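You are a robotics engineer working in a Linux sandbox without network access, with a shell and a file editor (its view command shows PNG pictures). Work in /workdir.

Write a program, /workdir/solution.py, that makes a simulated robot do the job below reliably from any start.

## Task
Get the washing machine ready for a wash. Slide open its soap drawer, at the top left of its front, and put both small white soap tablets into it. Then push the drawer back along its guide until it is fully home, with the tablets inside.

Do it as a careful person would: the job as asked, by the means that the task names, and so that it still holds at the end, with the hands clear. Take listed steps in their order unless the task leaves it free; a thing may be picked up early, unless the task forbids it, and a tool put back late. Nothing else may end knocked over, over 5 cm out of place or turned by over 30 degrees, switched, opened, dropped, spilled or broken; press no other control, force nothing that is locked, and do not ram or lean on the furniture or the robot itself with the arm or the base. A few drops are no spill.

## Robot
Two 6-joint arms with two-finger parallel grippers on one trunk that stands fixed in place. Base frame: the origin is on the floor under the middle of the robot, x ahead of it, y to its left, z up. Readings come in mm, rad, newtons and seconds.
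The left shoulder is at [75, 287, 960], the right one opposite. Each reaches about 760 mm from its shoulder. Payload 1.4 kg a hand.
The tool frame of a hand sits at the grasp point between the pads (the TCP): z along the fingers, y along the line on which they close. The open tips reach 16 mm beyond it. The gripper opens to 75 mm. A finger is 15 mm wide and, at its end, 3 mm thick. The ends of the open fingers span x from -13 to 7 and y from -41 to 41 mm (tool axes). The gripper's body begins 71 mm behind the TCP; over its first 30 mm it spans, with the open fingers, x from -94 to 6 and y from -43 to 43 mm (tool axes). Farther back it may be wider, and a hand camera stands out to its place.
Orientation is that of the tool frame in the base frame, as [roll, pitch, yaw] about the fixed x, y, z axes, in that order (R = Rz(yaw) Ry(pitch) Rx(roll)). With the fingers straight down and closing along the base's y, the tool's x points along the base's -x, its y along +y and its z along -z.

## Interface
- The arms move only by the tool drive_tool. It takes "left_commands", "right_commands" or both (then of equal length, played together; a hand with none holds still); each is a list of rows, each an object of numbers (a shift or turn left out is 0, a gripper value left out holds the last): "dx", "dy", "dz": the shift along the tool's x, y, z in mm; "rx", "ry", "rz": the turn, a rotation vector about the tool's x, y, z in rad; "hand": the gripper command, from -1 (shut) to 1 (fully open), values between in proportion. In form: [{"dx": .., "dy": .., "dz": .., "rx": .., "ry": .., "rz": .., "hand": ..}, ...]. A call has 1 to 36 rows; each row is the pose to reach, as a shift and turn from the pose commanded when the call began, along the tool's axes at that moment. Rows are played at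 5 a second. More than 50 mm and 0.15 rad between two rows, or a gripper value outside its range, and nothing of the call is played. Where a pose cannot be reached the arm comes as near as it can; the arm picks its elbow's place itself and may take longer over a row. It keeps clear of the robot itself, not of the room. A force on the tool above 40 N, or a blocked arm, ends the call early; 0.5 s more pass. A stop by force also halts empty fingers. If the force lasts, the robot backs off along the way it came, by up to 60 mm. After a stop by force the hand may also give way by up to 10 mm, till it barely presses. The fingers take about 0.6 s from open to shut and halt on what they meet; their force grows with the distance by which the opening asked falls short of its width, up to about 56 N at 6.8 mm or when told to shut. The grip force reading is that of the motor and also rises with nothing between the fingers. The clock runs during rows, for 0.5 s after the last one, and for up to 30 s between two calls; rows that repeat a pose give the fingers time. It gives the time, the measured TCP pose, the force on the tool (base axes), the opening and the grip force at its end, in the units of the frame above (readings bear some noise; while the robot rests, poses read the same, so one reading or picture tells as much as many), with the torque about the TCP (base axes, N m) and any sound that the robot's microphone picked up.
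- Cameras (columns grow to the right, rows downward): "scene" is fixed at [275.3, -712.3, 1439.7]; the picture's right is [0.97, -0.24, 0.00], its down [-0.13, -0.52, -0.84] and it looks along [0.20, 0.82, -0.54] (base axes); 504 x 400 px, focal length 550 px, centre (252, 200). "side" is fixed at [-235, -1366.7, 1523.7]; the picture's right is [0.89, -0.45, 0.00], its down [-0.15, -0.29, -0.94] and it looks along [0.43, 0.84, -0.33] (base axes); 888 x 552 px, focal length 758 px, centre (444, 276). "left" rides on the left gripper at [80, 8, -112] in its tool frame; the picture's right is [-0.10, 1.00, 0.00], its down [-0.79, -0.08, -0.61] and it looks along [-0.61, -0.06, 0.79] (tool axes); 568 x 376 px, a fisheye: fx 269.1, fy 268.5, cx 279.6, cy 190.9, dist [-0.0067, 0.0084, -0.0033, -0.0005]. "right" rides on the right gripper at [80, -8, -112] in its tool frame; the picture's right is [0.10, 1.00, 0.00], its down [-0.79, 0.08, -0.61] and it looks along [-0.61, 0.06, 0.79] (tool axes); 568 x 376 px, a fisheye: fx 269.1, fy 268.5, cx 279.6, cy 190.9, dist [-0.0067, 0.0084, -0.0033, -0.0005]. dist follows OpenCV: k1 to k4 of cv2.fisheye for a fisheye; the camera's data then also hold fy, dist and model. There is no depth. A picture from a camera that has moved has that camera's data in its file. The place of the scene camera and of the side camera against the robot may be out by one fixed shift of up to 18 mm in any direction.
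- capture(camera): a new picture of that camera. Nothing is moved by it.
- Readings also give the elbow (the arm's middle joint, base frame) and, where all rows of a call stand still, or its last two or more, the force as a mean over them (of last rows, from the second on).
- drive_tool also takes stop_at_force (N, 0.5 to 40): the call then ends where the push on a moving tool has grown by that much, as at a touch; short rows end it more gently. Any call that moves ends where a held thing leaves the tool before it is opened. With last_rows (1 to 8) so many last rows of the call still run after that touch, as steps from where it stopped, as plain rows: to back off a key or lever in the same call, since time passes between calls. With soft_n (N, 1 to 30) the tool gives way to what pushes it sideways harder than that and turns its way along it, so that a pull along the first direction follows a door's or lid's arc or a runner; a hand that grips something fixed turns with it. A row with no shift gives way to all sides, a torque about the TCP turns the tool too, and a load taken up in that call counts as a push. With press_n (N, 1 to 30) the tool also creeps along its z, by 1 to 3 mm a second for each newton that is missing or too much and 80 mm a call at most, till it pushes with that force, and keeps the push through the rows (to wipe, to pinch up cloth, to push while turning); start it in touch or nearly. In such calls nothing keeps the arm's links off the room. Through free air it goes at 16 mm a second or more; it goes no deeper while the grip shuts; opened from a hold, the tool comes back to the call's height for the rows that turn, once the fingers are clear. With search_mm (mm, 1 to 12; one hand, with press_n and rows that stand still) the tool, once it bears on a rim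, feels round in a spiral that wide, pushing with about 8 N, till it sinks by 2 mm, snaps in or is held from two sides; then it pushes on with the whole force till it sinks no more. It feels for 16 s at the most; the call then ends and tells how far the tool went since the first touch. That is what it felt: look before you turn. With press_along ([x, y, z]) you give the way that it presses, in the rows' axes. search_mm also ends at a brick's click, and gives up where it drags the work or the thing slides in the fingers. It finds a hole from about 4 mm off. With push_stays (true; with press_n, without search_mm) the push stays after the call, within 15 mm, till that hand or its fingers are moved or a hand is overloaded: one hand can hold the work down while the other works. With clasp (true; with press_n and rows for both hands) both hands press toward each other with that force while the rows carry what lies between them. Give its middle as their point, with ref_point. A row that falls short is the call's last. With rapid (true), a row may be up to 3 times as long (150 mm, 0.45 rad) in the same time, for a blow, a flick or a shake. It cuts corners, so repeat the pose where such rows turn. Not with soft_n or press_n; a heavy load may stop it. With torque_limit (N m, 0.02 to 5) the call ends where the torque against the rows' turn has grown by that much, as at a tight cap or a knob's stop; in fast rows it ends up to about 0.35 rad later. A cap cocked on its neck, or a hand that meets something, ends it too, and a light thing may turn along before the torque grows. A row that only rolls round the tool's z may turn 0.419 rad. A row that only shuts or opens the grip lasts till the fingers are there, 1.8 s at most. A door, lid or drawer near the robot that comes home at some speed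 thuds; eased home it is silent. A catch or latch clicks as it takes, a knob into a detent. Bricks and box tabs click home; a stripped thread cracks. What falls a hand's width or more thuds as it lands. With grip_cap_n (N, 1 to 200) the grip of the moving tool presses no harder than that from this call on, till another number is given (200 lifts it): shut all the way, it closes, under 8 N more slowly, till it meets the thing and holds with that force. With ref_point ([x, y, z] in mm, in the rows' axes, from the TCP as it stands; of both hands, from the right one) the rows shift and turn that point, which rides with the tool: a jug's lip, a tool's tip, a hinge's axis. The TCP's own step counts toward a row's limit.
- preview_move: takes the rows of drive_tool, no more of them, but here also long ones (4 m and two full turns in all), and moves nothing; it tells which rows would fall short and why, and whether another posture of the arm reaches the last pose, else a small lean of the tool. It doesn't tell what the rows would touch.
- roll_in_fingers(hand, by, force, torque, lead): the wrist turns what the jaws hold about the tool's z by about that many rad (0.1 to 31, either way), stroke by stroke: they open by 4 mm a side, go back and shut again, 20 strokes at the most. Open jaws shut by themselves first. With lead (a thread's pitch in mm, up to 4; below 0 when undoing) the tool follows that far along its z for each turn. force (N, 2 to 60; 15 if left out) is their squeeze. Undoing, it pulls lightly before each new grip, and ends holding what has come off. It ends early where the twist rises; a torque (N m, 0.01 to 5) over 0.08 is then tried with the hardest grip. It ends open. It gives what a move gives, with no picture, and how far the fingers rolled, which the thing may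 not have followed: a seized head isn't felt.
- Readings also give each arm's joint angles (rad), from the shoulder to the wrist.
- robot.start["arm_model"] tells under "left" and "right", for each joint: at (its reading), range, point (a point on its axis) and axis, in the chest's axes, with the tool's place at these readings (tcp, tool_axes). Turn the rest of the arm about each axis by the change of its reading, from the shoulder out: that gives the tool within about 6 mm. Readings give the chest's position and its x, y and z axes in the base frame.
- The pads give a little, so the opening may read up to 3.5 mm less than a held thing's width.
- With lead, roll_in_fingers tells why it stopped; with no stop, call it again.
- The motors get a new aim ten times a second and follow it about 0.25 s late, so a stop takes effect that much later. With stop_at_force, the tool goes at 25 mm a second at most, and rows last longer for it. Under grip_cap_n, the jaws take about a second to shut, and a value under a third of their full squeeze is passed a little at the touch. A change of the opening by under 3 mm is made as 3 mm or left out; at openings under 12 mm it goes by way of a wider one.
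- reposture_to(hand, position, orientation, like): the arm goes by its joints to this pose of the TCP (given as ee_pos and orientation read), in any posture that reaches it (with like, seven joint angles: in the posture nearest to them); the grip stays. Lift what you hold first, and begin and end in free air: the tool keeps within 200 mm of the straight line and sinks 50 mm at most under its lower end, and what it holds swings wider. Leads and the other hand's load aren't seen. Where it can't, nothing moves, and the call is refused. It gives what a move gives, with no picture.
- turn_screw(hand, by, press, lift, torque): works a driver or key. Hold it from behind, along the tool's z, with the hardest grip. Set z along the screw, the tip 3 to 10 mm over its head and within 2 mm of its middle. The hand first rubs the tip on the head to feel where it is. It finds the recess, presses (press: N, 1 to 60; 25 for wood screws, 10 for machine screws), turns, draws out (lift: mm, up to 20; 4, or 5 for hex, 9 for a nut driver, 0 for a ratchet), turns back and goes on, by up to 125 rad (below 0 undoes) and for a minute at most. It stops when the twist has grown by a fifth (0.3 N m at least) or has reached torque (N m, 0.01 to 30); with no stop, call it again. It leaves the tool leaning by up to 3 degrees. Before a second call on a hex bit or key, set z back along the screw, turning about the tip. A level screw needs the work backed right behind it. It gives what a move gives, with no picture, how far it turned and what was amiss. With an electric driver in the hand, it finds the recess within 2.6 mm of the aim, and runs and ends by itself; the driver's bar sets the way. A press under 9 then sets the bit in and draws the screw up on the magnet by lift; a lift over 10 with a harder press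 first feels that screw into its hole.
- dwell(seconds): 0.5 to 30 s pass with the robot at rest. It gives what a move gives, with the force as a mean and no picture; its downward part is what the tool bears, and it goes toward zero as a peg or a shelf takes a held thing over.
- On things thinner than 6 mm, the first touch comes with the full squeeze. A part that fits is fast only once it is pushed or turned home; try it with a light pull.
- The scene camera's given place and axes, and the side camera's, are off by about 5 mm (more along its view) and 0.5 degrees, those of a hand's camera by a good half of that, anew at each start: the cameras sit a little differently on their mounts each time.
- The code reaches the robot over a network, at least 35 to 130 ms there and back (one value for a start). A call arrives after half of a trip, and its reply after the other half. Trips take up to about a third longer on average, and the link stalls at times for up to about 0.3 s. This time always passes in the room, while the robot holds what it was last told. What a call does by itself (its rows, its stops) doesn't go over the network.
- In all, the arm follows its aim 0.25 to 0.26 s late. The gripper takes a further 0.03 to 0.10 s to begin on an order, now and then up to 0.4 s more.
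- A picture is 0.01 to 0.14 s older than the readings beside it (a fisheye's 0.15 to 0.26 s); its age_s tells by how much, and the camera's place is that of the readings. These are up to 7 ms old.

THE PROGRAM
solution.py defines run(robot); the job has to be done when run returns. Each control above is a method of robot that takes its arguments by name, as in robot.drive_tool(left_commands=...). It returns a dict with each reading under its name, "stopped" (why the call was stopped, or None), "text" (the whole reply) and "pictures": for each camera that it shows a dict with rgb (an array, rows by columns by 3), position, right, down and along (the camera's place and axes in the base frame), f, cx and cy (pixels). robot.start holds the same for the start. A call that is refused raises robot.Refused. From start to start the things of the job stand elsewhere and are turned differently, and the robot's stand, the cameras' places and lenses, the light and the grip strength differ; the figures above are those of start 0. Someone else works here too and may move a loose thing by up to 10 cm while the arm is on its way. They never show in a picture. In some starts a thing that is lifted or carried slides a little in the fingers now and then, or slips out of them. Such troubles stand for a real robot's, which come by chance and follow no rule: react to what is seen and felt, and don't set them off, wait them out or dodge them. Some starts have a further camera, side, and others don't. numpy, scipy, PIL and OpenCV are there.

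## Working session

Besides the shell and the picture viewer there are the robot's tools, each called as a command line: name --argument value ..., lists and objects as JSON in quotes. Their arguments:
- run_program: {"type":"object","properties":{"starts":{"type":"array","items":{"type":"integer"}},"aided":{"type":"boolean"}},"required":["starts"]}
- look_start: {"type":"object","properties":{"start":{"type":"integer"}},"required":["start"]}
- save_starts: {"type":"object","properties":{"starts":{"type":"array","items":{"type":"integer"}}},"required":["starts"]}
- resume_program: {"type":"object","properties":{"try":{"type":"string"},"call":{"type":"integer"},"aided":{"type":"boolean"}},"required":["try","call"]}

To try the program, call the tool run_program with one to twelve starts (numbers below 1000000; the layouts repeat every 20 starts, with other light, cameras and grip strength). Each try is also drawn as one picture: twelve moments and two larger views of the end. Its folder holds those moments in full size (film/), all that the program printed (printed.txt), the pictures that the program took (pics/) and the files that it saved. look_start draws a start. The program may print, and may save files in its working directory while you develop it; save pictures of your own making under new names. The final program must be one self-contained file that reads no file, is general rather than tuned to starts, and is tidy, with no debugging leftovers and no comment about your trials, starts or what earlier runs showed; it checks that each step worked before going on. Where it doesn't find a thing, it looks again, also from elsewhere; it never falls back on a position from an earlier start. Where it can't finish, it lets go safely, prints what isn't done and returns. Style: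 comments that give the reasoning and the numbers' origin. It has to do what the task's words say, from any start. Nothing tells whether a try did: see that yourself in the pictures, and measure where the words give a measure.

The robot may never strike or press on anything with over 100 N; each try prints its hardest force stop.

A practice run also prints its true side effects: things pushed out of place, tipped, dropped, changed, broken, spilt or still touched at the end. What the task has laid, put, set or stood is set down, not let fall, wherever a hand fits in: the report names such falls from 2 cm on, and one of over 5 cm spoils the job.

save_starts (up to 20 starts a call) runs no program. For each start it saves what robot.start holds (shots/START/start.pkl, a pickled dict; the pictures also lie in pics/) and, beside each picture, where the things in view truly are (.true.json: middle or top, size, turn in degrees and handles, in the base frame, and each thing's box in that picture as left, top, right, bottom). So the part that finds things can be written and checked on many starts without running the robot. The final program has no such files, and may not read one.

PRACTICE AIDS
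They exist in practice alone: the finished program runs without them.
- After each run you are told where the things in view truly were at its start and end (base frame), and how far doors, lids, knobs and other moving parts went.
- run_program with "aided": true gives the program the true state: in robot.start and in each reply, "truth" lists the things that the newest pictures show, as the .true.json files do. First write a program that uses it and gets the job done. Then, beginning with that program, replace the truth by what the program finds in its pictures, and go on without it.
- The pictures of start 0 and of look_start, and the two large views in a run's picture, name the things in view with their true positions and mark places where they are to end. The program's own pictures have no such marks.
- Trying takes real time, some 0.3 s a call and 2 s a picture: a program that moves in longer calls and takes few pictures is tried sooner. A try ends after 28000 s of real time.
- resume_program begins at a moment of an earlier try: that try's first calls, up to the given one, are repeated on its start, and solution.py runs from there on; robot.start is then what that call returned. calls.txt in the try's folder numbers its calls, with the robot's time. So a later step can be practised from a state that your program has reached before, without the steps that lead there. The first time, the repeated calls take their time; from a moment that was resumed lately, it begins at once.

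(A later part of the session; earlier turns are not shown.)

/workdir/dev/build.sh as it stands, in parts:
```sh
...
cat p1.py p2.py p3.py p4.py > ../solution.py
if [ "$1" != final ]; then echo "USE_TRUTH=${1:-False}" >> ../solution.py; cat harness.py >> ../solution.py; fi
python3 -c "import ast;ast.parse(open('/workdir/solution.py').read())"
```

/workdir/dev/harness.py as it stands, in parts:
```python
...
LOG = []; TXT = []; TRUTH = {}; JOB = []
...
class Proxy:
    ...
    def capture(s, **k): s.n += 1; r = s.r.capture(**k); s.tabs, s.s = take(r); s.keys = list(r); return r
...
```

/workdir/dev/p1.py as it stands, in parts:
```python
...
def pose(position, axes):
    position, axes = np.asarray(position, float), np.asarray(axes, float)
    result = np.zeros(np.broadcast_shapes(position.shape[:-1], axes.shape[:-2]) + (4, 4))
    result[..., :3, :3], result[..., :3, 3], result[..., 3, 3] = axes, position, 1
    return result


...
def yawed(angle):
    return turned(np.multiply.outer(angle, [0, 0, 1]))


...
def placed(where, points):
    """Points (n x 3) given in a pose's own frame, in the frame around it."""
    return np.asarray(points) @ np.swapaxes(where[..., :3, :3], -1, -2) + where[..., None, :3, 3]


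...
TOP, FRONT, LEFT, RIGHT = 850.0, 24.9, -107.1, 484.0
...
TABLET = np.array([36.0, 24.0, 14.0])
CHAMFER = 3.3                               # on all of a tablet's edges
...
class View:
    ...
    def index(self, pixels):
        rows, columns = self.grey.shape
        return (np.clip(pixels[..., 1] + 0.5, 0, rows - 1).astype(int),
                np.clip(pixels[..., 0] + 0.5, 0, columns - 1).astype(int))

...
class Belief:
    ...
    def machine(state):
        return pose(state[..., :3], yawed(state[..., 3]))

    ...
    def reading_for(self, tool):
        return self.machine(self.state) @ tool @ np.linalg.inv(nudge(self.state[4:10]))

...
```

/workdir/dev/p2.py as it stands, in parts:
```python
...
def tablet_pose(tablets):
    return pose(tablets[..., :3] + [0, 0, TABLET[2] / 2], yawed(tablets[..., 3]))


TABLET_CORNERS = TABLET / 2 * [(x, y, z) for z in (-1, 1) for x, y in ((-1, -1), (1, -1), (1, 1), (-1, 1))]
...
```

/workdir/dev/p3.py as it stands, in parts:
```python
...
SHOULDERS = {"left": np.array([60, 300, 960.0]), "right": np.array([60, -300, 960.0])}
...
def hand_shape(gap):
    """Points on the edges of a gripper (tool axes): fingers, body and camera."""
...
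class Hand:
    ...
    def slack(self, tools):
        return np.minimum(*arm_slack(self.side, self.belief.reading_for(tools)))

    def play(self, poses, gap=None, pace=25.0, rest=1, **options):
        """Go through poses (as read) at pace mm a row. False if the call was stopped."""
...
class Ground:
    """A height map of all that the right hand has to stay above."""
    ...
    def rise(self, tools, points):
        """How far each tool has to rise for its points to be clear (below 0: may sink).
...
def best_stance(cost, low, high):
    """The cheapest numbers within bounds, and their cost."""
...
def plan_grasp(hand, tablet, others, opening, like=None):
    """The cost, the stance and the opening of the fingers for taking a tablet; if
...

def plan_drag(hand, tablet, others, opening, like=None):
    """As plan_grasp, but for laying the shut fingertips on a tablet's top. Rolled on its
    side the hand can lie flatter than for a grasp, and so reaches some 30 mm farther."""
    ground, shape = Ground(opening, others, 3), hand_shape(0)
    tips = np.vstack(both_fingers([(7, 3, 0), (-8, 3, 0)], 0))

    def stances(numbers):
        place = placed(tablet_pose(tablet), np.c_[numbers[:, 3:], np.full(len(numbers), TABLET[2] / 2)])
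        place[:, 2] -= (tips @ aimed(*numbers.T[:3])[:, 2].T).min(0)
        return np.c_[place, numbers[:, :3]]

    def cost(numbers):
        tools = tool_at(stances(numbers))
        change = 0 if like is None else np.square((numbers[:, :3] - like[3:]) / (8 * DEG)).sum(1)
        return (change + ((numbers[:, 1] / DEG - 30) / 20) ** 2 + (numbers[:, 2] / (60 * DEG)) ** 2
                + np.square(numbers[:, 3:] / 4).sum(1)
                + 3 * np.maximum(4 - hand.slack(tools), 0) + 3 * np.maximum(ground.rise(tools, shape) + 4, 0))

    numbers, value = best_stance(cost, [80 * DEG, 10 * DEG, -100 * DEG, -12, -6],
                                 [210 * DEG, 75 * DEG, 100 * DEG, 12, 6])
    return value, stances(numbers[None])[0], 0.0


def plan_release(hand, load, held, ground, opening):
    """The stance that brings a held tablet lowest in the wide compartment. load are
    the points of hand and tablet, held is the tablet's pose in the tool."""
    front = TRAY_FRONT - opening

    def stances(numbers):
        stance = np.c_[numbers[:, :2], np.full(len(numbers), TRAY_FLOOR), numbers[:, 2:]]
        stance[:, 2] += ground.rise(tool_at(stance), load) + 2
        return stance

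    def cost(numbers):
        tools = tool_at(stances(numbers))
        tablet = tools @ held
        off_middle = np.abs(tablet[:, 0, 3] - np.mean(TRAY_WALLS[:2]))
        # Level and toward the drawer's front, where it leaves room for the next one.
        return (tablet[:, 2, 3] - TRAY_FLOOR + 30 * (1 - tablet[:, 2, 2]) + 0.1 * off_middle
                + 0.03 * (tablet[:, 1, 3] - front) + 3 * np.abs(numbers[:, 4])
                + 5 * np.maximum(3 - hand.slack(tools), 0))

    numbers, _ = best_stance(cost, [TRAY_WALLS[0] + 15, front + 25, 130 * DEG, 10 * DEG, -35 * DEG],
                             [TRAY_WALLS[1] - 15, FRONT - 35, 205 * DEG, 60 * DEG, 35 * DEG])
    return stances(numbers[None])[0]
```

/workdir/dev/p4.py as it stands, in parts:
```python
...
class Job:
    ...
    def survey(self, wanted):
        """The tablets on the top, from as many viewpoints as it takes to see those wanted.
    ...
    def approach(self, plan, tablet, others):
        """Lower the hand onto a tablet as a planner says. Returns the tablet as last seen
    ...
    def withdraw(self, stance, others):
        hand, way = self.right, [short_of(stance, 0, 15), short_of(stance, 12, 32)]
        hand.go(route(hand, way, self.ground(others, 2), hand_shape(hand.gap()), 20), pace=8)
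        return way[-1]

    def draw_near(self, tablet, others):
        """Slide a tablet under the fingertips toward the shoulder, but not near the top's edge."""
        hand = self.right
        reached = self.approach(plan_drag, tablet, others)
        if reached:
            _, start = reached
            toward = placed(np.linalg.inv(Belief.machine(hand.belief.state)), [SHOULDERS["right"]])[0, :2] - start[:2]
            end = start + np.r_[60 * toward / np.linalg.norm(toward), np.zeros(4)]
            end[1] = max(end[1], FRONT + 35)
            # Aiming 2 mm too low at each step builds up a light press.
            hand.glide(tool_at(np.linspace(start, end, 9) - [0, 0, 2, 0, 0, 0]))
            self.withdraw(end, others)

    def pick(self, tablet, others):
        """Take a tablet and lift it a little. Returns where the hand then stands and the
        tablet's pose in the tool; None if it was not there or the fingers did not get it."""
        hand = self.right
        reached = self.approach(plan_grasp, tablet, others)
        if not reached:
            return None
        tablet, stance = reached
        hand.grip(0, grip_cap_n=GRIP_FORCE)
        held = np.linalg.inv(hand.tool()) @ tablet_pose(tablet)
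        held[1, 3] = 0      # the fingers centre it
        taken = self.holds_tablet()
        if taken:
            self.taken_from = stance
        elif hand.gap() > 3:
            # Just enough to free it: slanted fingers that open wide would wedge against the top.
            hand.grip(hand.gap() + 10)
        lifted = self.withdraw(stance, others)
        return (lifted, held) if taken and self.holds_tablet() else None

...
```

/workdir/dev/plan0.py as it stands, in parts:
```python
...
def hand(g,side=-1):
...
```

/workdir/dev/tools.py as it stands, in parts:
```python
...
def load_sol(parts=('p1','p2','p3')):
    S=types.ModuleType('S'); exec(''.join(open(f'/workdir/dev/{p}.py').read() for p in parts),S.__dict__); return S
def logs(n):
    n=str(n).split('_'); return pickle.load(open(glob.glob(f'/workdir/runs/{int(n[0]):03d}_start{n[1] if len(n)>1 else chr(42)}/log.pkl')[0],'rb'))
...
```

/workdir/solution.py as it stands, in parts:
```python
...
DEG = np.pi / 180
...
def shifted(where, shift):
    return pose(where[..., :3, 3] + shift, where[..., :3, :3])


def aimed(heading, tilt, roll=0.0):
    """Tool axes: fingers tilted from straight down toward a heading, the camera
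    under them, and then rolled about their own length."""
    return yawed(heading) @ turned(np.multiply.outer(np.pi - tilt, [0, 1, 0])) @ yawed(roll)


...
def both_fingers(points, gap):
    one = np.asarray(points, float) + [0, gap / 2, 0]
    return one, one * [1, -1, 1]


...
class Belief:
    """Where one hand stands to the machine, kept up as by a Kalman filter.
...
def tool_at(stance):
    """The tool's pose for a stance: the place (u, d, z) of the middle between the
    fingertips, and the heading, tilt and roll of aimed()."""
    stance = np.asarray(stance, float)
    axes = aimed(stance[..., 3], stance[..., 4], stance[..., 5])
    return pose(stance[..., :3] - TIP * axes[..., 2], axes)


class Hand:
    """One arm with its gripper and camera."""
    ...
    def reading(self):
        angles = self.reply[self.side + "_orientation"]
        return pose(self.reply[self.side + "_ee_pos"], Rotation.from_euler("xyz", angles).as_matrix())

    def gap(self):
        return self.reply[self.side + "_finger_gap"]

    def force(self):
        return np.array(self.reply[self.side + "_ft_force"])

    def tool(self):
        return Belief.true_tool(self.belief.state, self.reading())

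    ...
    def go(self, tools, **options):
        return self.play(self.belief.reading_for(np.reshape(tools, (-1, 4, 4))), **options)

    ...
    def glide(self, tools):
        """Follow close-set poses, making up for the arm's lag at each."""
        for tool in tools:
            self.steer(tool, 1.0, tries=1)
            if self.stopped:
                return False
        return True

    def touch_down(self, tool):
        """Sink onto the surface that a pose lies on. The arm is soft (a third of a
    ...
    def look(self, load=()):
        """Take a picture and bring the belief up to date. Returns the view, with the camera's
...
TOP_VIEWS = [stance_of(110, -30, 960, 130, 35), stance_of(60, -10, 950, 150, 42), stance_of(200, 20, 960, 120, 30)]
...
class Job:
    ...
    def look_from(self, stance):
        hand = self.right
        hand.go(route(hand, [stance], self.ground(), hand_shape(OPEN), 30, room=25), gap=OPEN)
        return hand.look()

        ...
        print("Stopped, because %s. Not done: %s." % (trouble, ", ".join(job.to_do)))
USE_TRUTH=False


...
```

```bash
cd /workdir/dev && sed 's/  */ /g' ../runs/012_start107/trace.txt | grep -E "LOOK [3-5] |^53 |look_from<survey tip" | cut -c1-200 | head -6; sed -n '15,19p;53,55p' ../runs/012_start107/calls.txt | cut -c1-150
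cat > mkexp.py <<'E'
"""python3 mkexp.py 12_107 12 body.py : solution.py = p1..p4 + harness + restore at log entry idx + body"""
import sys,re,glob
from tools import *
name,idx,body=sys.argv[1],int(sys.argv[2]),sys.argv[3]
L=logs(name); e=L[idx]; a,b=name.split('_')
tr=open(f'/workdir/runs/{int(a):03d}_start{b}/trace.txt').read().splitlines()
def lag(side):
    ls=[l for l in tr if re.match(r'\d+ \d+s '+side,l) and int(l.split()[0])<e['n']]
    return [float(x) for x in re.search(r'lag \[(.*?)\]',ls[-1]).group(1).split()]
el=[x for x in L[:idx+1] if x['side']=='left' and 'state' in x][-1]
src=''.join(open(f'/workdir/dev/{p}.py').read() for p in ('p1','p2','p3','p4'))+'USE_TRUTH=False\n'+open('harness.py').read()
src+=f'''
def restore(p):
    TRUTH['M']=np.array({e['M'].tolist()})
    job=Job.__new__(Job)
    for side,state,mount,lag in (('right',{e['state'].tolist()},{e['mount'].tolist()},{lag('r')}),('left',{el['state'].tolist()},{el['mount'].tolist()},{lag('l')})):
        h=Hand.__new__(Hand); h.robot,h.side,h.reply=p,side,p.start; h.looked_from=h.reading(); h.command=shifted(h.reading(),-np.array(lag)); h.stopped=False
        h.mount=np.array(mount); h.mount_match=1; h.belief=Belief(state,np.ones(11)); h.belief.covariance=np.array({e['cov'].tolist()}); setattr(job,side,h)
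    job.taken_from=None; job.inside=[]; job.misses=[]; job.pinch=None; job.to_do=[]
    return job
def truth(job,tag=''):
    job.right.robot.capture(camera='scene' if tag.startswith('S') else 'right'); t=[x for x in job.right.robot.tabs if x[2]>840]
    print(tag,'true',[np.r_[x[:3],np.degrees(x[3])%180,x[4]] for x in t]); return [x[:4] for x in t]
def tip(h): t=h.tool(); return t[:3,3]+16*t[:3,2]
def run(robot):
    p=Proxy(robot)
    try: body(restore(p))
    except Exception: print(traceback.format_exc()[-900:])
    open('trace.txt','w').write('\\n'.join(TXT).replace('array','')); pickle.dump(LOG,open('log.pkl','wb'))
'''+open(body).read()
open('/workdir/solution.py','w').write(src); print('resume at call',e['n'])
E
cat > e1.py <<'E'
def body(job):
    h=job.right
    def trial(tag,head,tilt,roll,gap,off,way):
        job.look_from(TOP_VIEWS[0]); ts=truth(job,'  before '+tag); t=max(ts,key=lambda x:x[0])
        ax=aimed(head*DEG,tilt*DEG,roll*DEG)
        if gap==0: c=np.zeros(3); low=(np.vstack(both_fingers([(7,3,0),(-8,3,0)],0))@ax.T); c=low[low[:,2].argmin()]
        else:
            up=np.sign(ax[2,1]); pts=np.array([(7,up*gap/2,0),(-8,up*gap/2,0)])@ax.T; c=pts[pts[:,2].argmin()]
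        st=np.r_[t[:3]+[off[0],off[1],14]-c,head*DEG,tilt*DEG,roll*DEG]
        h.go(tool_at(st+[0,0,45,0,0,0]),gap=gap,rest=5); h.look()
        h.glide(tool_at([st+[0,0,z,0,0,0] for z in (30,18,10)])); h.touch_down(tool_at(st)); print('  touch',tip(h)-st[:3],h.force(),h.gap())
        end=st+np.r_[way,0,0,0,0]
        h.glide(tool_at(np.linspace(st,end,6)-[0,0,2,0,0,0])); print('  end',tip(h)-end[:3],h.force())
        h.go(tool_at(end+[0,0,40,0,0,0]),pace=10)
    trial('tip end',135,10,0,0,(0,0),(30,0))
    trial('tilt45 roll0',135,45,0,0,(0,0),(-30,0))
    trial('tilt60 roll80',135,60,80,0,(0,0),(30,0))
    trial('upper pad',135,45,30,34,(0,0),(-25,0))
    job.look_from(TOP_VIEWS[0]); truth(job,'end')
E
python3 - <<'E'
import sys; sys.path.insert(0,'/workdir/dev')
from tools import *
L=logs('12_107'); print([(i,e['n'],e['side'][0],e['tag']) for i,e in enumerate(L[:7])]); print(L[4]['tabs'])
E
```

```text
8 LOOK 3 l take_handle<open_drawer match 0.52 jump [ 0.4 -1.8 -2.8] [-0.3 0.1 -0.1] state [ 668.6 -111.3 2.7 -136.2 1.2 10.8 -11.1 -0.4 0. 3.8 0.7] true s [0.0]
15 29s r look_from<survey tip [112.4 -28.6 962.6] lag [-0.8 -2.8 2.6] F [-10. -3.1 -3.5] gap 75.1 0.2 slk 44 67 
16 LOOK 4 r look_from<survey match 0.84 jump [-4.4 -4.8 4.9] [ 1.7 -1.4 0.3] state [ 668.5 -113.6 2. -135.7 -2.3 3.3 -3.5 1.4 -1.4 -0.1 198.6] true s [199.2]
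18 LOOK 5 r approach<pick match 0.85 jump [-2.2 2.1 -1.6] [ 0.3 1.4 -0.5] state [ 667.8 -115.3 1.9 -135.9 -1.4 1.1 -2.1 1.8 0. -0.4 198.6] true s [199.2]
47 87s r look_from<survey tip [109.1 -34.1 949.6] lag [ -2.1 3.5 -10.2] F [ 0.6 -0.8 -2.2] gap 74.5 0.1 slk 46 67 
53 97s r look_from<survey tip [108.4 -31.8 953. ] lag [-0.1 2.5 -6.9] F [ 3.3 1.9 -0.3] gap 74.5 0.0 slk 46 68 
15 28.9 s drive_tool
16 29.0 s capture
17 34.9 s drive_tool
18 35.0 s capture
19 37.4 s drive_tool
53 97.3 s drive_tool
54 97.4 s capture
55 103.5 s drive_tool
[(0, 2, 'l', 'locate_machine<_run_code'), (1, 4, 'l', 'open_drawer<_run_code'), (2, 6, 'l', 'look_at_handle<take_handle'), (3, 8, 'l', 'take_handle<open_drawer'), (4, 16, 'r', 'look_from<survey'), (5, 18, 'r', 'approach<pick'), (6, 20, 'r', 'approach<pick')]
[array([-11.3,  93.3, 850. ,   0.2,   0. ]), array([100.4,  93.3, 850. ,  -0.1,   0. ])]
```

```bash
cd /workdir/dev && python3 mkexp.py 12_107 4 e1.py
```

```text
resume at call 16
```

resume_program --try "012_start107" --call 16 --aided true

```text
start 107: the program ran to its end; ended at 120 s after 77 calls; force stops 0; side effects: washer drawer is still touched; picture: runs/013_start107/film.png
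truly, at the start (base frame, mm): washing machine soap drawer middle [737.0, -192.0, 770.0], slid to 0.0 (shut 0.0, open 200.0); dishwasher tablet middle [740.0, -172.0, 857.0], turned -124.0 degrees; dishwasher tablet middle [661.0, -251.0, 857.0], turned -140.0 degrees; washing machine start button middle [367.0, -444.0, 760.0], slid to -0.0 (shut 0.0, open 2.0); bread board middle [346.0, 389.0, 1165.0], turned -45.0 degrees; washing machine power button middle [441.0, -370.0, 760.0], slid to -0.0 (shut 0.0, open 2.0)
truly, at the end (base frame, mm): washing machine soap drawer middle [596.0, -51.0, 770.0], slid to 199.3 (shut 0.0, open 200.0); dishwasher tablet middle [740.0, -172.0, 857.0], turned -124.0 degrees; washing machine soap drawer inside top [644.0, -36.0, 741.0], turned -135.0 degrees; dishwasher tablet middle [666.0, -244.0, 857.0], turned -146.0 degrees; washing machine program dial middle [545.0, -255.0, 776.0], turned to -0.0 degrees (shut 0.0, open 315.0); washing machine power button middle [441.0, -370.0, 760.0], slid to -0.0 (shut 0.0, open 2.0); face cloth middle [723.0, -438.0, 853.0], its own corners [[501.0, -436.0, 853.0], [713.0, -652.0, 853.0], [934.0, -442.0, 853.0], [721.0, -227.0, 853.0]], 100% lying open; washing machine start button middle [367.0, -444.0, 760.0], slid to -0.0 (shut 0.0, open 2.0); washing machine door middle [545.0, -265.0, 442.0], turned to 0.0 degrees (shut 0.0, open 130.0)
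truly, parts that move: washing machine soap drawer slides from 0 (shut) to 200 (open) mm: 0 at the start, 0 to 199.4 on the way, 199.3 at the end; washing machine start button slides from 0 (shut) to 2 (open) mm: -0 at the start, -0 to -0 on the way, -0 at the end; washing machine power button slides from 0 (shut) to 2 (open) mm: -0 at the start, -0 to -0 on the way, -0 at the end; washing machine program dial turns from 0 (shut) to 315 (open) degrees: -0 at the start, -0 to -0 on the way, -0 at the end; washing machine door turns from 0 (shut) to 130 (open) degrees: 0 at the start, 0 to 0 on the way, 0 at the end
  before tip end true [array([-11.3,  93.3, 850. ,  11. ,   0. ]), array([100.4,  93.3, 850. , 175. ,   0. ])]
  touch [ 83.6 -70.8 -10.5] [-1.4 -0.3  0.2] 0.0
  end [ 64.  -60.9  -3.6] [ 7.  -0.1  0.9]
  before tilt45 roll0 true [array([-11.3,  93.3, 850. ,  11. ,   0. ]), array([100.4,  93.3, 850. , 175. ,   0. ])]
  touch [-4.9  4.6 -0.1] [3.2 0.9 1.5] 0.0
  end [-0.7  0.5 -0.5] [-7.3 -1.3  1.7]
  before tilt60 roll80 true [array([-11.3,  93.3, 850. ,  11. ,   0. ]), array([ 92.6,  95.5, 850. , 176. ,   0. ])]
  touch [-0.5  0.7 -2.7] [ 0.  -0.8  2.7] 0.0
  end [  2.9  -1.9 -11.4] [ 3.2  0.4 -1.7]
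  before upper pad true [array([-11.3,  93.3, 850. ,  11. ,   0. ]), array([ 94. ,  95.5, 850. , 176. ,   0. ])]
  touch [-0.9  0.9 -0.3] [-3.  -0.9  1.9] 34.5
  end [ 2.   0.7 -1.3] [-6.4  0.3  2.8]
end true [array([-11.3,  93.3, 850. ,  11. ,   0. ]), array([ 91.9,  91.9, 850. , 169. ,   0. ])]
```

```bash
cd /workdir/dev && cat > e2.py <<'E'
def body(job):
    h=job.right
    def where():
        h.robot.capture(camera='right'); t=[x for x in h.robot.tabs if x[2]>840 and x[0]>30]
        return np.r_[t[0][:2],np.degrees(t[0][3])%180] if t else None
    def trial(tag,head,tilt,roll,gap,off,way,press):
        job.look_from(TOP_VIEWS[0]); t=max([x for x in h.robot.tabs],key=lambda x:x[0])
        ax=aimed(head*DEG,tilt*DEG,roll*DEG)
        if gap==0: low=(np.vstack(both_fingers([(7,3,0),(-8,3,0)],0))@ax.T); c=low[low[:,2]<low[:,2].min()+.1].mean(0)
        else:
            up=np.sign(ax[2,1]); pts=np.array([(7,up*gap/2,0),(-8,up*gap/2,0)])@ax.T; c=pts[pts[:,2].argmin()]
        st=np.r_[t[:3]+[off[0],off[1],14]-c,head*DEG,tilt*DEG,roll*DEG]
        h.go(tool_at(st+[0,0,45,0,0,0]),gap=gap,rest=5); h.look()
        h.glide(tool_at([st+[0,0,z,0,0,0] for z in (30,18,10)])); h.touch_down(tool_at(st))
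        h.play([shifted(h.command,[0,0,-press])],pace=5)
        print(tag,'touch: contact',tip(h)+c,'F',h.force(),'tablet',where())
        w=Belief.machine(h.belief.state)[:3,:3]@np.r_[way,0]
        for k in range(3):
            h.play([shifted(h.command,w/3)],pace=4); print('    contact',tip(h)+c,'F',h.force(),'tablet',where())
        h.play([shifted(h.command,[0,0,50+press])],pace=10)
    trial('tilt30 roll0',135,30,0,0,(-4,0),(30,0),25)
    trial('tilt50 roll0',135,50,0,0,(4,0),(-30,0),25)
    trial('tilt65 roll80',135,65,80,0,(-4,0),(30,0),25)
    trial('upper pad',175,50,45,18,(0,-4),(-30,0),15)
E
python3 mkexp.py 12_107 4 e2.py
```

```text
resume at call 16
```

resume_program --try "012_start107" --call 16 --aided true

```text
start 107: the program ran to its end; ended at 112 s after 72 calls; force stops 0; side effects: washer drawer is still touched; picture: runs/014_start107/film.png
truly, at the start (base frame, mm): washing machine soap drawer middle [737.0, -192.0, 770.0], slid to 0.0 (shut 0.0, open 200.0); dishwasher tablet middle [740.0, -172.0, 857.0], turned -124.0 degrees; dishwasher tablet middle [661.0, -251.0, 857.0], turned -140.0 degrees; washing machine start button middle [367.0, -444.0, 760.0], slid to -0.0 (shut 0.0, open 2.0); bread board middle [346.0, 389.0, 1165.0], turned -45.0 degrees; washing machine power button middle [441.0, -370.0, 760.0], slid to -0.0 (shut 0.0, open 2.0)
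truly, at the end (base frame, mm): washing machine soap drawer middle [596.0, -51.0, 770.0], slid to 199.2 (shut 0.0, open 200.0); dishwasher tablet middle [740.0, -172.0, 857.0], turned -124.0 degrees; dishwasher tablet middle [640.0, -224.0, 857.0], turned -145.0 degrees; washing machine program dial middle [545.0, -255.0, 776.0], turned to -0.0 degrees (shut 0.0, open 315.0); face cloth middle [723.0, -438.0, 853.0], its own corners [[501.0, -436.0, 853.0], [713.0, -652.0, 853.0], [934.0, -442.0, 853.0], [721.0, -227.0, 853.0]], 100% lying open; washing machine door middle [545.0, -265.0, 442.0], turned to 0.0 degrees (shut 0.0, open 130.0)
truly, parts that move: washing machine soap drawer slides from 0 (shut) to 200 (open) mm: 0 at the start, 0 to 199.4 on the way, 199.2 at the end; washing machine start button slides from 0 (shut) to 2 (open) mm: -0 at the start, -0 to -0 on the way, -0 at the end; washing machine power button slides from 0 (shut) to 2 (open) mm: -0 at the start, -0 to -0 on the way, -0 at the end; washing machine program dial turns from 0 (shut) to 315 (open) degrees: -0 at the start, -0 to -0 on the way, -0 at the end; washing machine door turns from 0 (shut) to 130 (open) degrees: 0 at the start, 0 to 0 on the way, 0 at the end
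tilt30 roll0 touch: contact [ 98.1  91.6 863.1] F [5.1 1.2 6.4] tablet [ 99.   94.8 175. ]
    contact [100.2  93.4 863.2] F [5.8 1.4 6. ] tablet [ 99.   94.8 175. ]
    contact [102.6  93.7 863.3] F [5.8 2.  4.2] tablet [ 99.   94.8 175. ]
    contact [111.9  93.5 863.5] F [5.4 2.  3.7] tablet [ 99.7  94.  175. ]
tilt50 roll0 touch: contact [104.2 102.3 861.8] F [0.4 0.2 5.2] tablet [103.9  92.6 176. ]
    contact [103.8 106.4 853. ] F [ 0.5 -0.8  4.9] tablet [103.2  90.5 172. ]
    contact [100.3 108.7 849.9] F [-5.  -3.5  3.6] tablet [102.5  89.8 172. ]
    contact [ 90.9 107.8 849. ] F [-8.5 -2.6  5.2] tablet [ 94.  87. 173.]
tilt65 roll80 touch: contact [ 80.2  69.8 859.3] F [-1.9 -0.6  5.8] tablet [ 92.6  67.2 170. ]
    contact [ 86.1  70.  859.3] F [3.3 1.1 2.6] tablet [ 92.6  67.2 170. ]
    contact [ 95.1  70.7 859.5] F [3.9 1.8 2.2] tablet [ 92.6  67.2 170. ]
    contact [107.1  70.8 859.3] F [3.7 0.9 1.8] tablet [ 92.6  67.2 170. ]
upper pad touch: contact [ 91.7  63.8 861.8] F [1.3 1.3 5.1] tablet [ 91.9  65.1 169. ]
    contact [ 86.7  64.  861.8] F [-6.7  0.1  3.9] tablet [ 91.9  65.1 169. ]
    contact [ 75.6  63.7 861.6] F [-6.5  0.1  3.2] tablet [ 91.9  65.1 169. ]
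    contact [ 66.8  64.8 859.8] F [-7.8  0.4  3.6] tablet [ 85.6  65.8 169. ]
```

```bash
cd /workdir/dev && python3 - <<'E'
s=open('p3.py').read()
a=s.index('def plan_drag'); b=s.index('def plan_release')
s=s[:a]+'''HOOK_OPENING = 30.0     # lifts the gripper's body as far off the top as a finger's root


def hook_point(axes):
    """The lowest corner of a hand that lies on its side, from the middle between its fingertips."""
    return 7 * axes[..., 0] - np.sign(axes[..., 2:, 1]) * (HOOK_OPENING / 2 + 3) * axes[..., 1]


def plan_hook(hand, tablet, others, opening, like=None):
    """As plan_grasp, for a tablet too far out for that. On its side the hand can lie flatter,
    and so reaches some 45 mm farther. Friction on a tablet's top does not move it, so
    the sloping back of a fingertip is laid over an edge, to pull toward the tablet's middle."""
    ground, shape = Ground(opening, others, 3), hand_shape(HOOK_OPENING)
    homeward = placed(np.linalg.inv(Belief.machine(hand.belief.state)), [SHOULDERS["right"]])[0] - tablet[:3]
    homeward /= np.linalg.norm(homeward)

    def stances(numbers):
        # The corner hangs 2 mm deep and 6 mm outside the flat top: twice the error of placing it.
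        back = -yawed(numbers[:, 3] - tablet[3])[..., 0]
        corner = back / np.abs(back[:, :2] / (TABLET[:2] / 2 - CHAMFER + 6)).max(1, keepdims=True)
        corner = placed(tablet_pose(tablet), corner + [0, 0, TABLET[2] / 2 - 2])
        return np.c_[corner - hook_point(aimed(*numbers.T[:3])), numbers[:, :3]]

    def cost(numbers):
        tools, pull = tool_at(stances(numbers)), yawed(numbers[:, 3])[..., 0]
        # The finger has to lie over the edge that it pulls, and to rise that way by 1 in 3.
        beside = np.maximum((pull * tools[:, :3, 0]).sum(1) + 0.3, 0)
        slope = 0.36 * np.maximum(-tools[:, 2, 0] / 0.36, 0)
        end = tablet[:3] + 50 * pull
        near_edge = np.maximum([LEFT + 35, FRONT + 35] - end[:, :2], 0).sum(1)
        change = 0 if like is None else np.square((numbers[:, :3] - like[3:]) / (8 * DEG)).sum(1)
        return (change + 10 * (1 - pull @ homeward) + 30 * beside + ((slope - 0.4) / 0.1) ** 2 + 0.3 * near_edge
                + ((numbers[:, 1] / DEG - 55) / 15) ** 2
                + 3 * np.maximum(2 - hand.slack(tools), 0) + 3 * np.maximum(ground.rise(tools, shape) + 2, 0))

    numbers, value = best_stance(cost, [80 * DEG, 40 * DEG, -85 * DEG, -np.pi], [210 * DEG, 74 * DEG, 85 * DEG, np.pi / 2])
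    return value, stances(numbers[None])[0], HOOK_OPENING


'''+s[b:]
s=s.replace("slope = 0.36 * np.maximum(-tools[:, 2, 0] / 0.36, 0)","slope = -tools[:, 2, 0]")
open('p3.py','w').write(s)
s=open('p4.py').read()
a=s.index('    def draw_near'); b=s.index('    def pick(')
s=s[:a]+'''    def draw_near(self, tablet, others):
        """Hook a tablet that is too far out for a grasp, and draw it 50 mm nearer."""
        reached = self.approach(plan_hook, tablet, others)
        if reached:
            tablet, start = reached
            pull = (tablet[:3] - start[:3] - hook_point(aimed(*start[3:])))[:2]
            end = start + np.r_[50 * pull / np.linalg.norm(pull), np.zeros(4)]
            # Aiming 2 mm too low at each step builds up a light press.
            self.right.glide(tool_at(np.linspace(start, end, 9) - [0, 0, 2, 0, 0, 0]))
            self.withdraw(end, others)

'''+s[b:]
open('p4.py','w').write(s)
h=open('harness.py').read().replace('plan_drag','plan_hook'); open('harness.py','w').write(h)
E
cat > t19.py <<'E'
from tools import *
S=load_sol(); L=logs('10_103'); e=L[12]
class H: 
    side='right'; slack=S.Hand.slack
h=H(); h.belief=S.Belief(e['state'],np.ones(11))
M=S.Belief.machine(e['state']); sh=S.placed(np.linalg.inv(M),[S.SHOULDERS['right']])[0]; print(sh)
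p0=np.array([-60,129.]); dr=(p0-sh[:2]); R0=np.linalg.norm(dr); dr/=R0
for R in (735,755,765,775,785):
    p=sh[:2]+dr*R
    for yaw in (15,60,105,150):
        t=np.r_[p,850,np.radians(yaw)]; c,st,g=S.plan_hook(h,t,[],197); pull=(t[:3]-st[:3]-S.hook_point(S.aimed(*st[3:])))[:2]
        print(R,yaw,'cost %.1f'%c,st[:3],np.degrees(st[3:]),'pull',pull,'gain %.2f'%(-pull@dr/np.linalg.norm(pull)),'slack %.1f'%h.slack(S.tool_at(st)))
E
python3 t19.py
```

```text
[ 602.2 -260.   953.7]
735 15 cost 1.3 [-51.6 126.  880.2] [168.5  70.9 -65.6] pull [ 14.1 -11.4] gain 0.99 slack 2.0
735 60 cost 1.2 [-50.1 122.2 880.1] [173.   69.9 -67.1] pull [12.  -8.6] gain 1.00 slack 2.3
735 105 cost 1.5 [-53.3 122.7 880.3] [131.9  71.5  65.9] pull [17.  -6.5] gain 0.99 slack 2.0
735 150 cost 1.6 [-53.2 128.1 880.3] [166.8  71.9 -66.9] pull [ 15.9 -13.8] gain 0.98 slack 2.2
755 15 cost 8.0 [-53.5 138.1 880.5] [165.2  74.  -71.9] pull [ -0.7 -15.4] gain 0.47 slack 2.0
755 60 cost 9.9 [-66.8 110.7 880.6] [135.3  74.   69.3] pull [14.4 15.6] gain 0.21 slack 2.0
755 105 cost 9.1 [-64.3 117.  880.5] [134.4  74.   71.9] pull [12.6  9.9] gain 0.36 slack 2.0
755 150 cost 8.6 [-52.  138.6 880.5] [165.4  74.  -71.4] pull [ -2.1 -15.8] gain 0.39 slack 2.8
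765 15 cost 15.1 [-64.9 115.5 880.5] [134.6  74.   71.3] pull [ 4.4 16.4] gain -0.27 slack 2.0
765 60 cost 14.5 [-66.8 110.7 880.6] [135.3  74.   69.2] pull [ 5.7 20.6] gain -0.26 slack 2.0
765 105 cost 14.2 [-68.4 108.  880.6] [135.6  74.   69.4] pull [ 7.3 23.4] gain -0.23 slack 2.0
765 150 cost 15.3 [-64.  116.6 880.6] [134.6  74.   70.5] pull [ 3.2 15.1] gain -0.31 slack 2.0
775 15 cost 29.7 [-65.5 124.7 879.8] [132.2  74.   85. ] pull [ 0.  15.2] gain -0.51 slack 1.0
775 60 cost 20.1 [-67.6 114.4 880.4] [133.9  74.   77.2] pull [-0.  23.9] gain -0.51 slack 2.0
775 105 cost 22.1 [-66.8 117.5 880.2] [133.3  74.   80.1] pull [-0.  21.4] gain -0.51 slack 2.0
775 150 cost 27.1 [-65.5 123.  879.8] [132.4  74.   85. ] pull [ 0. 17.] gain -0.51 slack 1.8
785 15 cost 44.1 [-59.5 134.4 880. ] [164.4  74.  -83.2] pull [-21.4   0. ] gain -0.86 slack 2.0
785 60 cost 47.8 [-74.1 121.1 879.8] [132.8  74.   85. ] pull [ 0.  23.9] gain -0.51 slack -4.8
785 105 cost 51.3 [-74.1 123.6 879.8] [132.6  74.   85. ] pull [ 0.  21.4] gain -0.51 slack -6.0
785 150 cost 39.2 [-55.2 138.5 880.4] [165.4  74.  -77.1] pull [-25.2  -2.3] gain -0.81 slack 1.9
```

```bash
cd /workdir/dev && python3 - <<'E'
s=open('p3.py').read()
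a=s.index('HOOK_OPENING = '); b=s.index('def plan_release')
s=s[:a]+'''HOOK_OPENING = 34.0     # lifts the gripper's body as far off the top as a finger's root


def hook_pull(heading, roll):
    """The way to pull a hooked tablet: across the finger, and as far back along it
    as friction safely allows."""
    return -yawed(heading + np.sign(roll) * 50 * DEG)[..., 0]


def plan_hook(hand, tablet, others, opening, like=None):
    """As plan_grasp, for a tablet too far out for that. On its side the hand can lie flatter,
    and so reaches some 50 mm farther. Friction on a tablet's top does not move it, so
    the sloping back of the lower finger is laid on the edge at its side."""
    ground, shape = Ground(opening, others, 3), hand_shape(HOOK_OPENING)
    face = TABLET_CORNERS[4:] * (1 - 2 * CHAMFER / TABLET) * [1, 1, 0] @ yawed(tablet[3]).T

    def layout(numbers):
        """The stances, and how far each fingertip reaches past the corner that it bears on."""
        heading, tilt, roll, beyond = numbers.T
        ahead, side = yawed(heading)[..., 0], np.sign(roll)[:, None]
        aside, axes = side * yawed(heading)[..., 1], aimed(heading, tilt, roll)
        corner = face[(aside @ face.T).argmax(1)]
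        # The finger is 15 mm wide: 6 of them overhang, and that edge lies 2 mm deep.
        lowest = (tablet[:3] + [0, 0, TABLET[2] - 2] + beyond[:, None] * ahead
                  + (6 + (corner * aside).sum(1, keepdims=True)) * aside)
        place = lowest - 7 * axes[..., 0] - side * (HOOK_OPENING / 2 + 3) * axes[..., 1] * FLIP
        return np.c_[place, numbers[:, :3]], beyond - (corner * ahead).sum(1)

    def cost(numbers):
        stances, overlap = layout(numbers)
        tools = tool_at(stances)
        end = tablet[:3] + 50 * hook_pull(numbers[:, 0], numbers[:, 2])
        near_edge = np.maximum([LEFT + 35, FRONT + 35] - end[:, :2], 0).sum(1)
        change = 0 if like is None else np.square((numbers[:, :3] - like[3:]) / (8 * DEG)).sum(1)
        return (change + ((numbers[:, 3] - 8) / 4) ** 2 + (np.minimum(overlap - 4, 0) / 4) ** 2 + 0.3 * near_edge
                + ((np.abs(numbers[:, 2]) / DEG - 62) / 6) ** 2 + ((numbers[:, 1] / DEG - 60) / 15) ** 2
                + 0.01 * np.linalg.norm(hand.belief.reading_for(pose(end, np.eye(3)))[:, :3, 3] - SHOULDERS["right"], axis=1)
                + 3 * np.maximum(1 - hand.slack(tools), 0) + 3 * np.maximum(ground.rise(tools, shape), 0))

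    numbers, value = best_stance(cost, [80 * DEG, 40 * DEG, -80 * DEG, -12], [210 * DEG, 80 * DEG, 80 * DEG, 10])
    return value, layout(numbers[None])[0][0], HOOK_OPENING


'''.replace(' * FLIP','').replace("- side * (HOOK","+ side * (HOOK")+s[b:]
open('p3.py','w').write(s)
s=open('p4.py').read()
a=s.index('            tablet, start = reached'); b=s.index('            # Aiming 2 mm')
s=s[:a]+'''            _, start = reached
            end = start + np.r_[50 * hook_pull(start[3], start[5]), np.zeros(3)]
'''+s[b:]
open('p4.py','w').write(s)
E
cat > t19.py <<'E'
from tools import *
S=load_sol(); L=logs('10_103'); e=L[12]
class H: 
    side='right'; slack=S.Hand.slack
h=H(); h.belief=S.Belief(e['state'],np.ones(11))
M=S.Belief.machine(e['state']); sh=S.placed(np.linalg.inv(M),[S.SHOULDERS['right']])[0]; print(sh)
p0=np.array([-60,129.]); dr=(p0-sh[:2]); R0=np.linalg.norm(dr); dr/=R0
for R in (735,755,767,777):
    p=sh[:2]+dr*R
    for yaw in (15,60,105,150):
        t=np.r_[p,850,np.radians(yaw)]; c,st,g=S.plan_hook(h,t,[],197); pull=S.hook_pull(st[3],st[5])[:2]
        pts=S.placed(S.tool_at(st),S.hand_shape(g)); low=pts[np.linalg.norm(pts[:,:2]-p,axis=1)<30]; low=low[low[:,2].argmin()]-t[:3]
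        print(R,yaw,'cost %.1f'%c,np.degrees(st[3:]),'low (r,t,z)',np.array([low[:2]@dr,np.cross(dr,low[:2]),low[2]]),'min z %.1f'%(pts[:,2].min()-850),'gain %.2f'%(-pull@dr),'slack %.1f'%h.slack(S.tool_at(st)))
E
python3 t19.py 2>&1 | grep -v Warn
```

```text
  print(R,yaw,'cost %.1f'%c,np.degrees(st[3:]),'low (r,t,z)',np.array([low[:2]@dr,np.cross(dr,low[:2]),low[2]]),'min z %.1f'%(pts[:,2].min()-850),'gain %.2f'%(-pull@dr),'slack %.1f'%h.slack(S.tool_at(st)))
[ 602.2 -260.   953.7]
735 15 cost 7.4 [160.6  68.9 -62.2] low (r,t,z) [ 11.7 -19.6  12. ] min z 12.0 gain 0.78 slack 1.0
735 60 cost 7.4 [165.4  69.8 -62.4] low (r,t,z) [ 13.9 -19.4  12. ] min z 12.0 gain 0.83 slack 1.0
735 105 cost 7.4 [159.9  68.9 -62.3] low (r,t,z) [ 11.6 -21.3  12. ] min z 12.0 gain 0.77 slack 1.0
735 150 cost 7.5 [150.1  70.1  62. ] low (r,t,z) [ 7.2 14.8 12. ] min z 12.0 gain 0.64 slack 1.0
755 15 cost 8.8 [142.6  78.8  62.4] low (r,t,z) [ 9.9 21.9 12. ] min z -7.0 gain 0.73 slack 1.0
755 60 cost 9.1 [137.4  80.   62.7] low (r,t,z) [12.7 20.  12. ] min z -9.5 gain 0.79 slack 1.0
755 105 cost 8.8 [141.9  78.8  62.5] low (r,t,z) [10.  20.6 12. ] min z -6.8 gain 0.74 slack 1.0
755 150 cost 9.1 [150.   79.9  62.1] low (r,t,z) [ 7.1 14.8 12. ] min z -10.0 gain 0.64 slack 1.0
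767 15 cost 16.3 [159.   80.  -72.9] low (r,t,z) [  3.7 -21.4  12. ] min z 4.9 gain 0.76 slack 1.0
767 60 cost 18.5 [150.   80.   64.7] low (r,t,z) [-4.2 20.7 12. ] min z -6.6 gain 0.64 slack 1.0
767 105 cost 16.0 [142.   80.   67.1] low (r,t,z) [ 1.  21.9 12. ] min z -3.1 gain 0.74 slack 1.0
767 150 cost 18.9 [150.   80.   64.5] low (r,t,z) [-4.5 14.7 12. ] min z -6.8 gain 0.64 slack 1.0
777 15 cost 35.9 [159.8  80.  -74.5] low (r,t,z) [ -5.3 -22.9  12. ] min z 4.7 gain 0.77 slack 0.6
777 60 cost 41.3 [150.  80. -73.] low (r,t,z) [-10.3 -20.8  12. ] min z 4.9 gain 0.65 slack -0.8
777 105 cost 37.7 [139.5  80.   75.1] low (r,t,z) [-5.5 22.8 12. ] min z 4.6 gain 0.77 slack 0.2
777 150 cost 40.9 [150.   80.  -73.1] low (r,t,z) [ -9.2 -14.8  12. ] min z 4.9 gain 0.65 slack -2.2
```

```bash
cd /workdir/dev && python3 - <<'E'
s=open('p3.py').read()
a=s.index('    def cost(numbers):\n        stances, overlap'); b=s.index('    numbers, value = best_stance(cost, [80 * DEG, 40')
s=s[:a]+'''    def cost(numbers):
        stances, overlap = layout(numbers)
        stroke = hook_stroke(stances)
        start, end = tool_at(stances), shifted(tool_at(stances), stroke)
        near_edge = np.maximum([LEFT + 35, FRONT + 35] - (tablet[:3] + stroke)[:, :2], 0).sum(1)
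        blocked = np.maximum(ground.rise(start, shape), ground.rise(end, shape))
        change = 0 if like is None else np.square((numbers[:, :3] - like[3:]) / (8 * DEG)).sum(1)
        return (change + ((numbers[:, 3] - 8) / 4) ** 2 + (np.minimum(overlap - 4, 0) / 4) ** 2 + 0.3 * near_edge
                + ((np.abs(numbers[:, 2]) / DEG - 62) / 6) ** 2 + ((numbers[:, 1] / DEG - 60) / 15) ** 2
                + 0.05 * (50 - hand.slack(end)) + 3 * np.maximum(1 - hand.slack(start), 0) + 3 * np.maximum(blocked, 0))

'''+s[b:]
a=s.index('def hook_pull'); b=s.index('def plan_hook')
s=s[:a]+'''def hook_stroke(stance):
    """The shift for a hooked tablet: across the finger, and as far back along it
    as friction safely allows."""
    return -50 * yawed(stance[..., 3] + np.sign(stance[..., 5]) * 50 * DEG)[..., 0]


'''+s[b:]
open('p3.py','w').write(s)
s=open('p4.py').read()
s=s.replace("np.r_[50 * hook_pull(start[3], start[5]), np.zeros(3)]","np.r_[hook_stroke(start), np.zeros(3)]")
open('p4.py','w').write(s)
E
sed -i 's/S.hook_pull(st\[3\],st\[5\])\[:2\]/S.hook_stroke(st)[:2]\/50/' t19.py; python3 t19.py 2>/dev/null | cut -c1-130
cat > e3.py <<'E'
def body(job):
    h=job.right
    for k in range(4):
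        ts=job.survey(1); print('true',[np.r_[x[:3],np.degrees(x[3])%180,x[4]] for x in h.robot.tabs if x[2]>840])
        if not ts: break
        c=plan_grasp(h,ts[0],[],h.belief.state[10])[0]; print('grasp cost %.1f'%c)
        if c<13 and k: break
        job.draw_near(ts[0],[])
E
python3 mkexp.py 12_107 12 e3.py
```

```text
[ 602.2 -260.   953.7]
735 15 cost 0.7 [168.1  72.2 -62.5] low (r,t,z) [ 13.7 -16.9  12. ] min z 9.7 gain 0.85 slack 6.0
735 60 cost 0.7 [167.6  72.2 -62.4] low (r,t,z) [ 14.4 -19.1  12. ] min z 9.7 gain 0.85 slack 5.4
735 105 cost 0.7 [166.8  72.2 -62.4] low (r,t,z) [ 14.1 -19.8  12. ] min z 9.6 gain 0.84 slack 5.9
735 150 cost 1.3 [150.   71.5 -62.4] low (r,t,z) [  7.9 -14.6  12. ] min z 11.3 gain 0.65 slack 6.0
755 15 cost 2.2 [138.3  79.3  62.6] low (r,t,z) [11.5 21.2 12. ] min z -7.9 gain 0.78 slack 1.0
755 60 cost 2.3 [136.3  80.   63. ] low (r,t,z) [12.7 20.  12. ] min z -9.1 gain 0.80 slack 1.0
755 105 cost 2.2 [137.   79.3  62.6] low (r,t,z) [11.6 19.1 12. ] min z -8.0 gain 0.79 slack 1.0
755 150 cost 2.8 [150.   79.9  62.2] low (r,t,z) [ 7.2 14.8 12. ] min z -10.0 gain 0.64 slack 1.1
767 15 cost 9.6 [158.7  80.  -73. ] low (r,t,z) [  3.6 -21.4  12. ] min z 4.9 gain 0.76 slack 1.0
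767 60 cost 15.8 [160.8  80.  -73.1] low (r,t,z) [  4.2 -21.7  12. ] min z 4.9 gain 0.78 slack 1.0
767 105 cost 9.3 [141.6  80.   67.2] low (r,t,z) [ 1.1 21.8 12. ] min z -2.9 gain 0.74 slack 1.0
767 150 cost 12.6 [150.   80.   63.4] low (r,t,z) [-4.6 14.7 12. ] min z -8.5 gain 0.64 slack 1.0
777 15 cost 29.1 [160.1  80.  -75.1] low (r,t,z) [ -4.8 -22.8  12. ] min z 4.6 gain 0.77 slack 0.3
777 60 cost 35.8 [149.9  80.  -73.5] low (r,t,z) [ -8.3 -20.8  12. ] min z 4.8 gain 0.65 slack -2.8
777 105 cost 30.9 [138.9  80.   75.9] low (r,t,z) [-5.5 22.8 12. ] min z 4.5 gain 0.77 slack 0.6
777 150 cost 32.7 [150.   80.  -72.9] low (r,t,z) [-11.9 -14.8  12. ] min z 4.9 gain 0.65 slack 0.5
resume at call 54
```

resume_program --try "012_start107" --call 54 --aided true

```text
start 107: the program ran to its end; ended at 131 s after 25 calls; force stops 0; side effects: washer drawer is still touched; picture: runs/015_start107/film.png
truly, at the start (base frame, mm): washing machine soap drawer middle [737.0, -192.0, 770.0], slid to 0.0 (shut 0.0, open 200.0); dishwasher tablet middle [740.0, -172.0, 857.0], turned -124.0 degrees; dishwasher tablet middle [661.0, -251.0, 857.0], turned -140.0 degrees; washing machine start button middle [367.0, -444.0, 760.0], slid to -0.0 (shut 0.0, open 2.0); bread board middle [346.0, 389.0, 1165.0], turned -45.0 degrees; washing machine power button middle [441.0, -370.0, 760.0], slid to -0.0 (shut 0.0, open 2.0)
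truly, at the end (base frame, mm): washing machine soap drawer middle [596.0, -51.0, 770.0], slid to 199.3 (shut 0.0, open 200.0); dishwasher tablet middle [776.0, -230.0, 857.0], turned -130.0 degrees; dishwasher tablet middle [620.0, -16.0, 748.0], turned -134.0 degrees; washing machine program dial middle [545.0, -255.0, 776.0], turned to -0.0 degrees (shut 0.0, open 315.0); face cloth middle [723.0, -438.0, 853.0], its own corners [[501.0, -436.0, 853.0], [713.0, -652.0, 853.0], [934.0, -442.0, 853.0], [721.0, -227.0, 853.0]], 100% lying open; washing machine door middle [545.0, -265.0, 442.0], turned to 0.0 degrees (shut 0.0, open 130.0)
truly, parts that move: washing machine soap drawer slides from 0 (shut) to 200 (open) mm: 0 at the start, 0 to 199.3 on the way, 199.3 at the end; washing machine start button slides from 0 (shut) to 2 (open) mm: -0 at the start, -0 to -0 on the way, -0 at the end; washing machine power button slides from 0 (shut) to 2 (open) mm: -0 at the start, -0 to -0 on the way, -0 at the end; washing machine program dial turns from 0 (shut) to 315 (open) degrees: -0 at the start, -0 to -0 on the way, -0 at the end; washing machine door turns from 0 (shut) to 130 (open) degrees: 0 at the start, 0 to 0 on the way, 0 at the end
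true [array([-48.1, 162.6, 850. ,   6. ,   0. ])]
grasp cost 47.6
true [array([  4.2, 159.8, 850. ,   5. ,   0. ])]
grasp cost 10.7
```

```bash
cd /workdir/dev && sed 's/  */ /g' ../runs/015_start107/trace.txt | sed 's/state.*true s/s/; s/lag.*F /F /' | cut -c1-150 | sed -n 5,32p
python3 - <<'E'
s=open('p3.py').read()
s=s.replace('''        near_edge = np.maximum([LEFT + 35, FRONT + 35] - (tablet[:3] + stroke)[:, :2], 0).sum(1)
''','''        # Safely inside the top's edges, but toward its front: there the camera can overhang.
        u, d, _ = (tablet[:3] + stroke).T
        astray = 0.3 * (np.maximum(LEFT + 35 - u, 0) + np.maximum(FRONT + 35 - d, 0)) + 0.06 * np.maximum(d - 100, 0)
''').replace("+ 0.3 * near_edge","+ astray")
open('p3.py','w').write(s)
E
python3 mkexp.py 10_103 12 e3.py
```

```text
 plan_hook [-73.9 153. 882.5 131.1 77.5 62.5] cost 1.9 gap 34
3 104s r approach<draw_near tip [-26.2 97.3 972.5] F [-11.1 -2.1 0.6] gap 35.7 0.1 slk 62 90 
4 LOOK 1 r approach<draw_near match 0.00 jump [0. 0. 0.] [ 0. -0. -0.] s [199.3]
 tablets [([-44.3, 160. , 850. , 7.5, 58. ])] true [([-48.1, 162.6, 850. , 6. , 0. ]), ([ -36.8, -101.8, 741. , 1. , 0. ])]
 plan_hook [-72.2 152.6 882.4 130.1 76.1 62.5] cost 1.7 gap 34
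5 106s r approach<draw_near tip [-59. 132.1 932.6] F [-9.1 -1.3 0.6] gap 35.7 0.0 slk 21 89 
6 LOOK 2 r approach<draw_near match 0.92 jump [-1.6 0.1 2. ] [-0.8 0.1 -0.1] s [199.3]
 tablets [([-45.5, 170.4, 850. , 7.5, 39. ])] true [([-48.1, 162.6, 850. , 6. , 0. ]), ([ -36.8, -101.8, 741. , 1. , 0. ])]
 plan_hook [-71.5 161.2 882.7 130.9 79.4 63.6] cost 2.6 gap 34
7 108s r steer<glide tip [-62.7 150.5 913.7] F [-10.6 -1.8 1.6] gap 35.7 0.1 slk 11 89 
8 110s r steer<glide tip [-69.2 158.9 908.9] F [-8.6 -0.3 0.7] gap 35.7 0.0 slk 3 89 
9 111s r steer<glide tip [-72.3 161.3 895.4] F [-7.7 0.6 2.3] gap 35.7 0.1 slk 0 89 
10 112s r steer<touch_down tip [-71.9 161.6 890.6] F [-3. 0.2 1.3] gap 35.7 0.0 slk 1 89 
11 113s r steer<touch_down tip [-71.4 161.7 887.8] F [ 0.7 -1. 1.2] gap 35.7 0.0 slk 1 89 
12 114s r steer<touch_down tip [-71.6 162. 887.6] F [-0.8 0.1 1.3] gap 35.7 0.1 slk 1 89 
13 115s r steer<touch_down tip [-71.8 161.7 887.3] F [0. 0.7 2.7] gap 35.4 0.1 slk 1 89 
14 116s r steer<glide tip [-72.1 161.4 886.7] F [-10.8 -1.2 4.1] gap 35.4 0.0 slk 1 89 
15 117s r steer<glide tip [-69.7 161.2 887.2] F [7.8 0.9 0.1] gap 35.4 0.0 slk 5 90 
16 118s r steer<glide tip [-61.9 159.6 887.2] F [10. 2.2 0.6] gap 35.4 0.0 slk 12 90 
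17 120s r steer<glide tip [-55.2 160.2 887.1] F [ 8.4 1.4 -0.3] gap 35.4 0.0 slk 17 90 
18 121s r steer<glide tip [-49.3 160.6 886.9] F [5.8 1.2 0.8] gap 35.4 0.1 slk 22 91 
19 122s r steer<glide tip [-43.4 160.3 886.9] F [ 7.5 1.8 -1.2] gap 35.4 0.0 slk 27 91 
20 123s r steer<glide tip [-35.6 161.1 886.8] F [ 7.2 2.5 -0.3] gap 35.4 0.0 slk 32 91 
21 124s r steer<glide tip [-29.2 162. 886.9] F [7.7 1.7 0.2] gap 35.4 0.0 slk 37 91 
22 125s r steer<glide tip [-22.8 162.3 886.6] F [ 6.4 1.2 -0.4] gap 35.4 0.1 slk 42 92 
23 127s r withdraw<draw_near tip [-15.5 153.3 909.3] F [ 6.9 1.6 -2.3] gap 35.7 0.0 slk 52 90 
24 131s r look_from<survey tip [109.8 -29.9 955.4] F [ 2.9 1. -0.8] gap 74.5 0.0 slk 46 66 
25 LOOK 3 r look_from<survey match 0.85 jump [3.1 3. 0.5] [ 0.9 -0. 0.5] s [199.3]
resume at call 63
```

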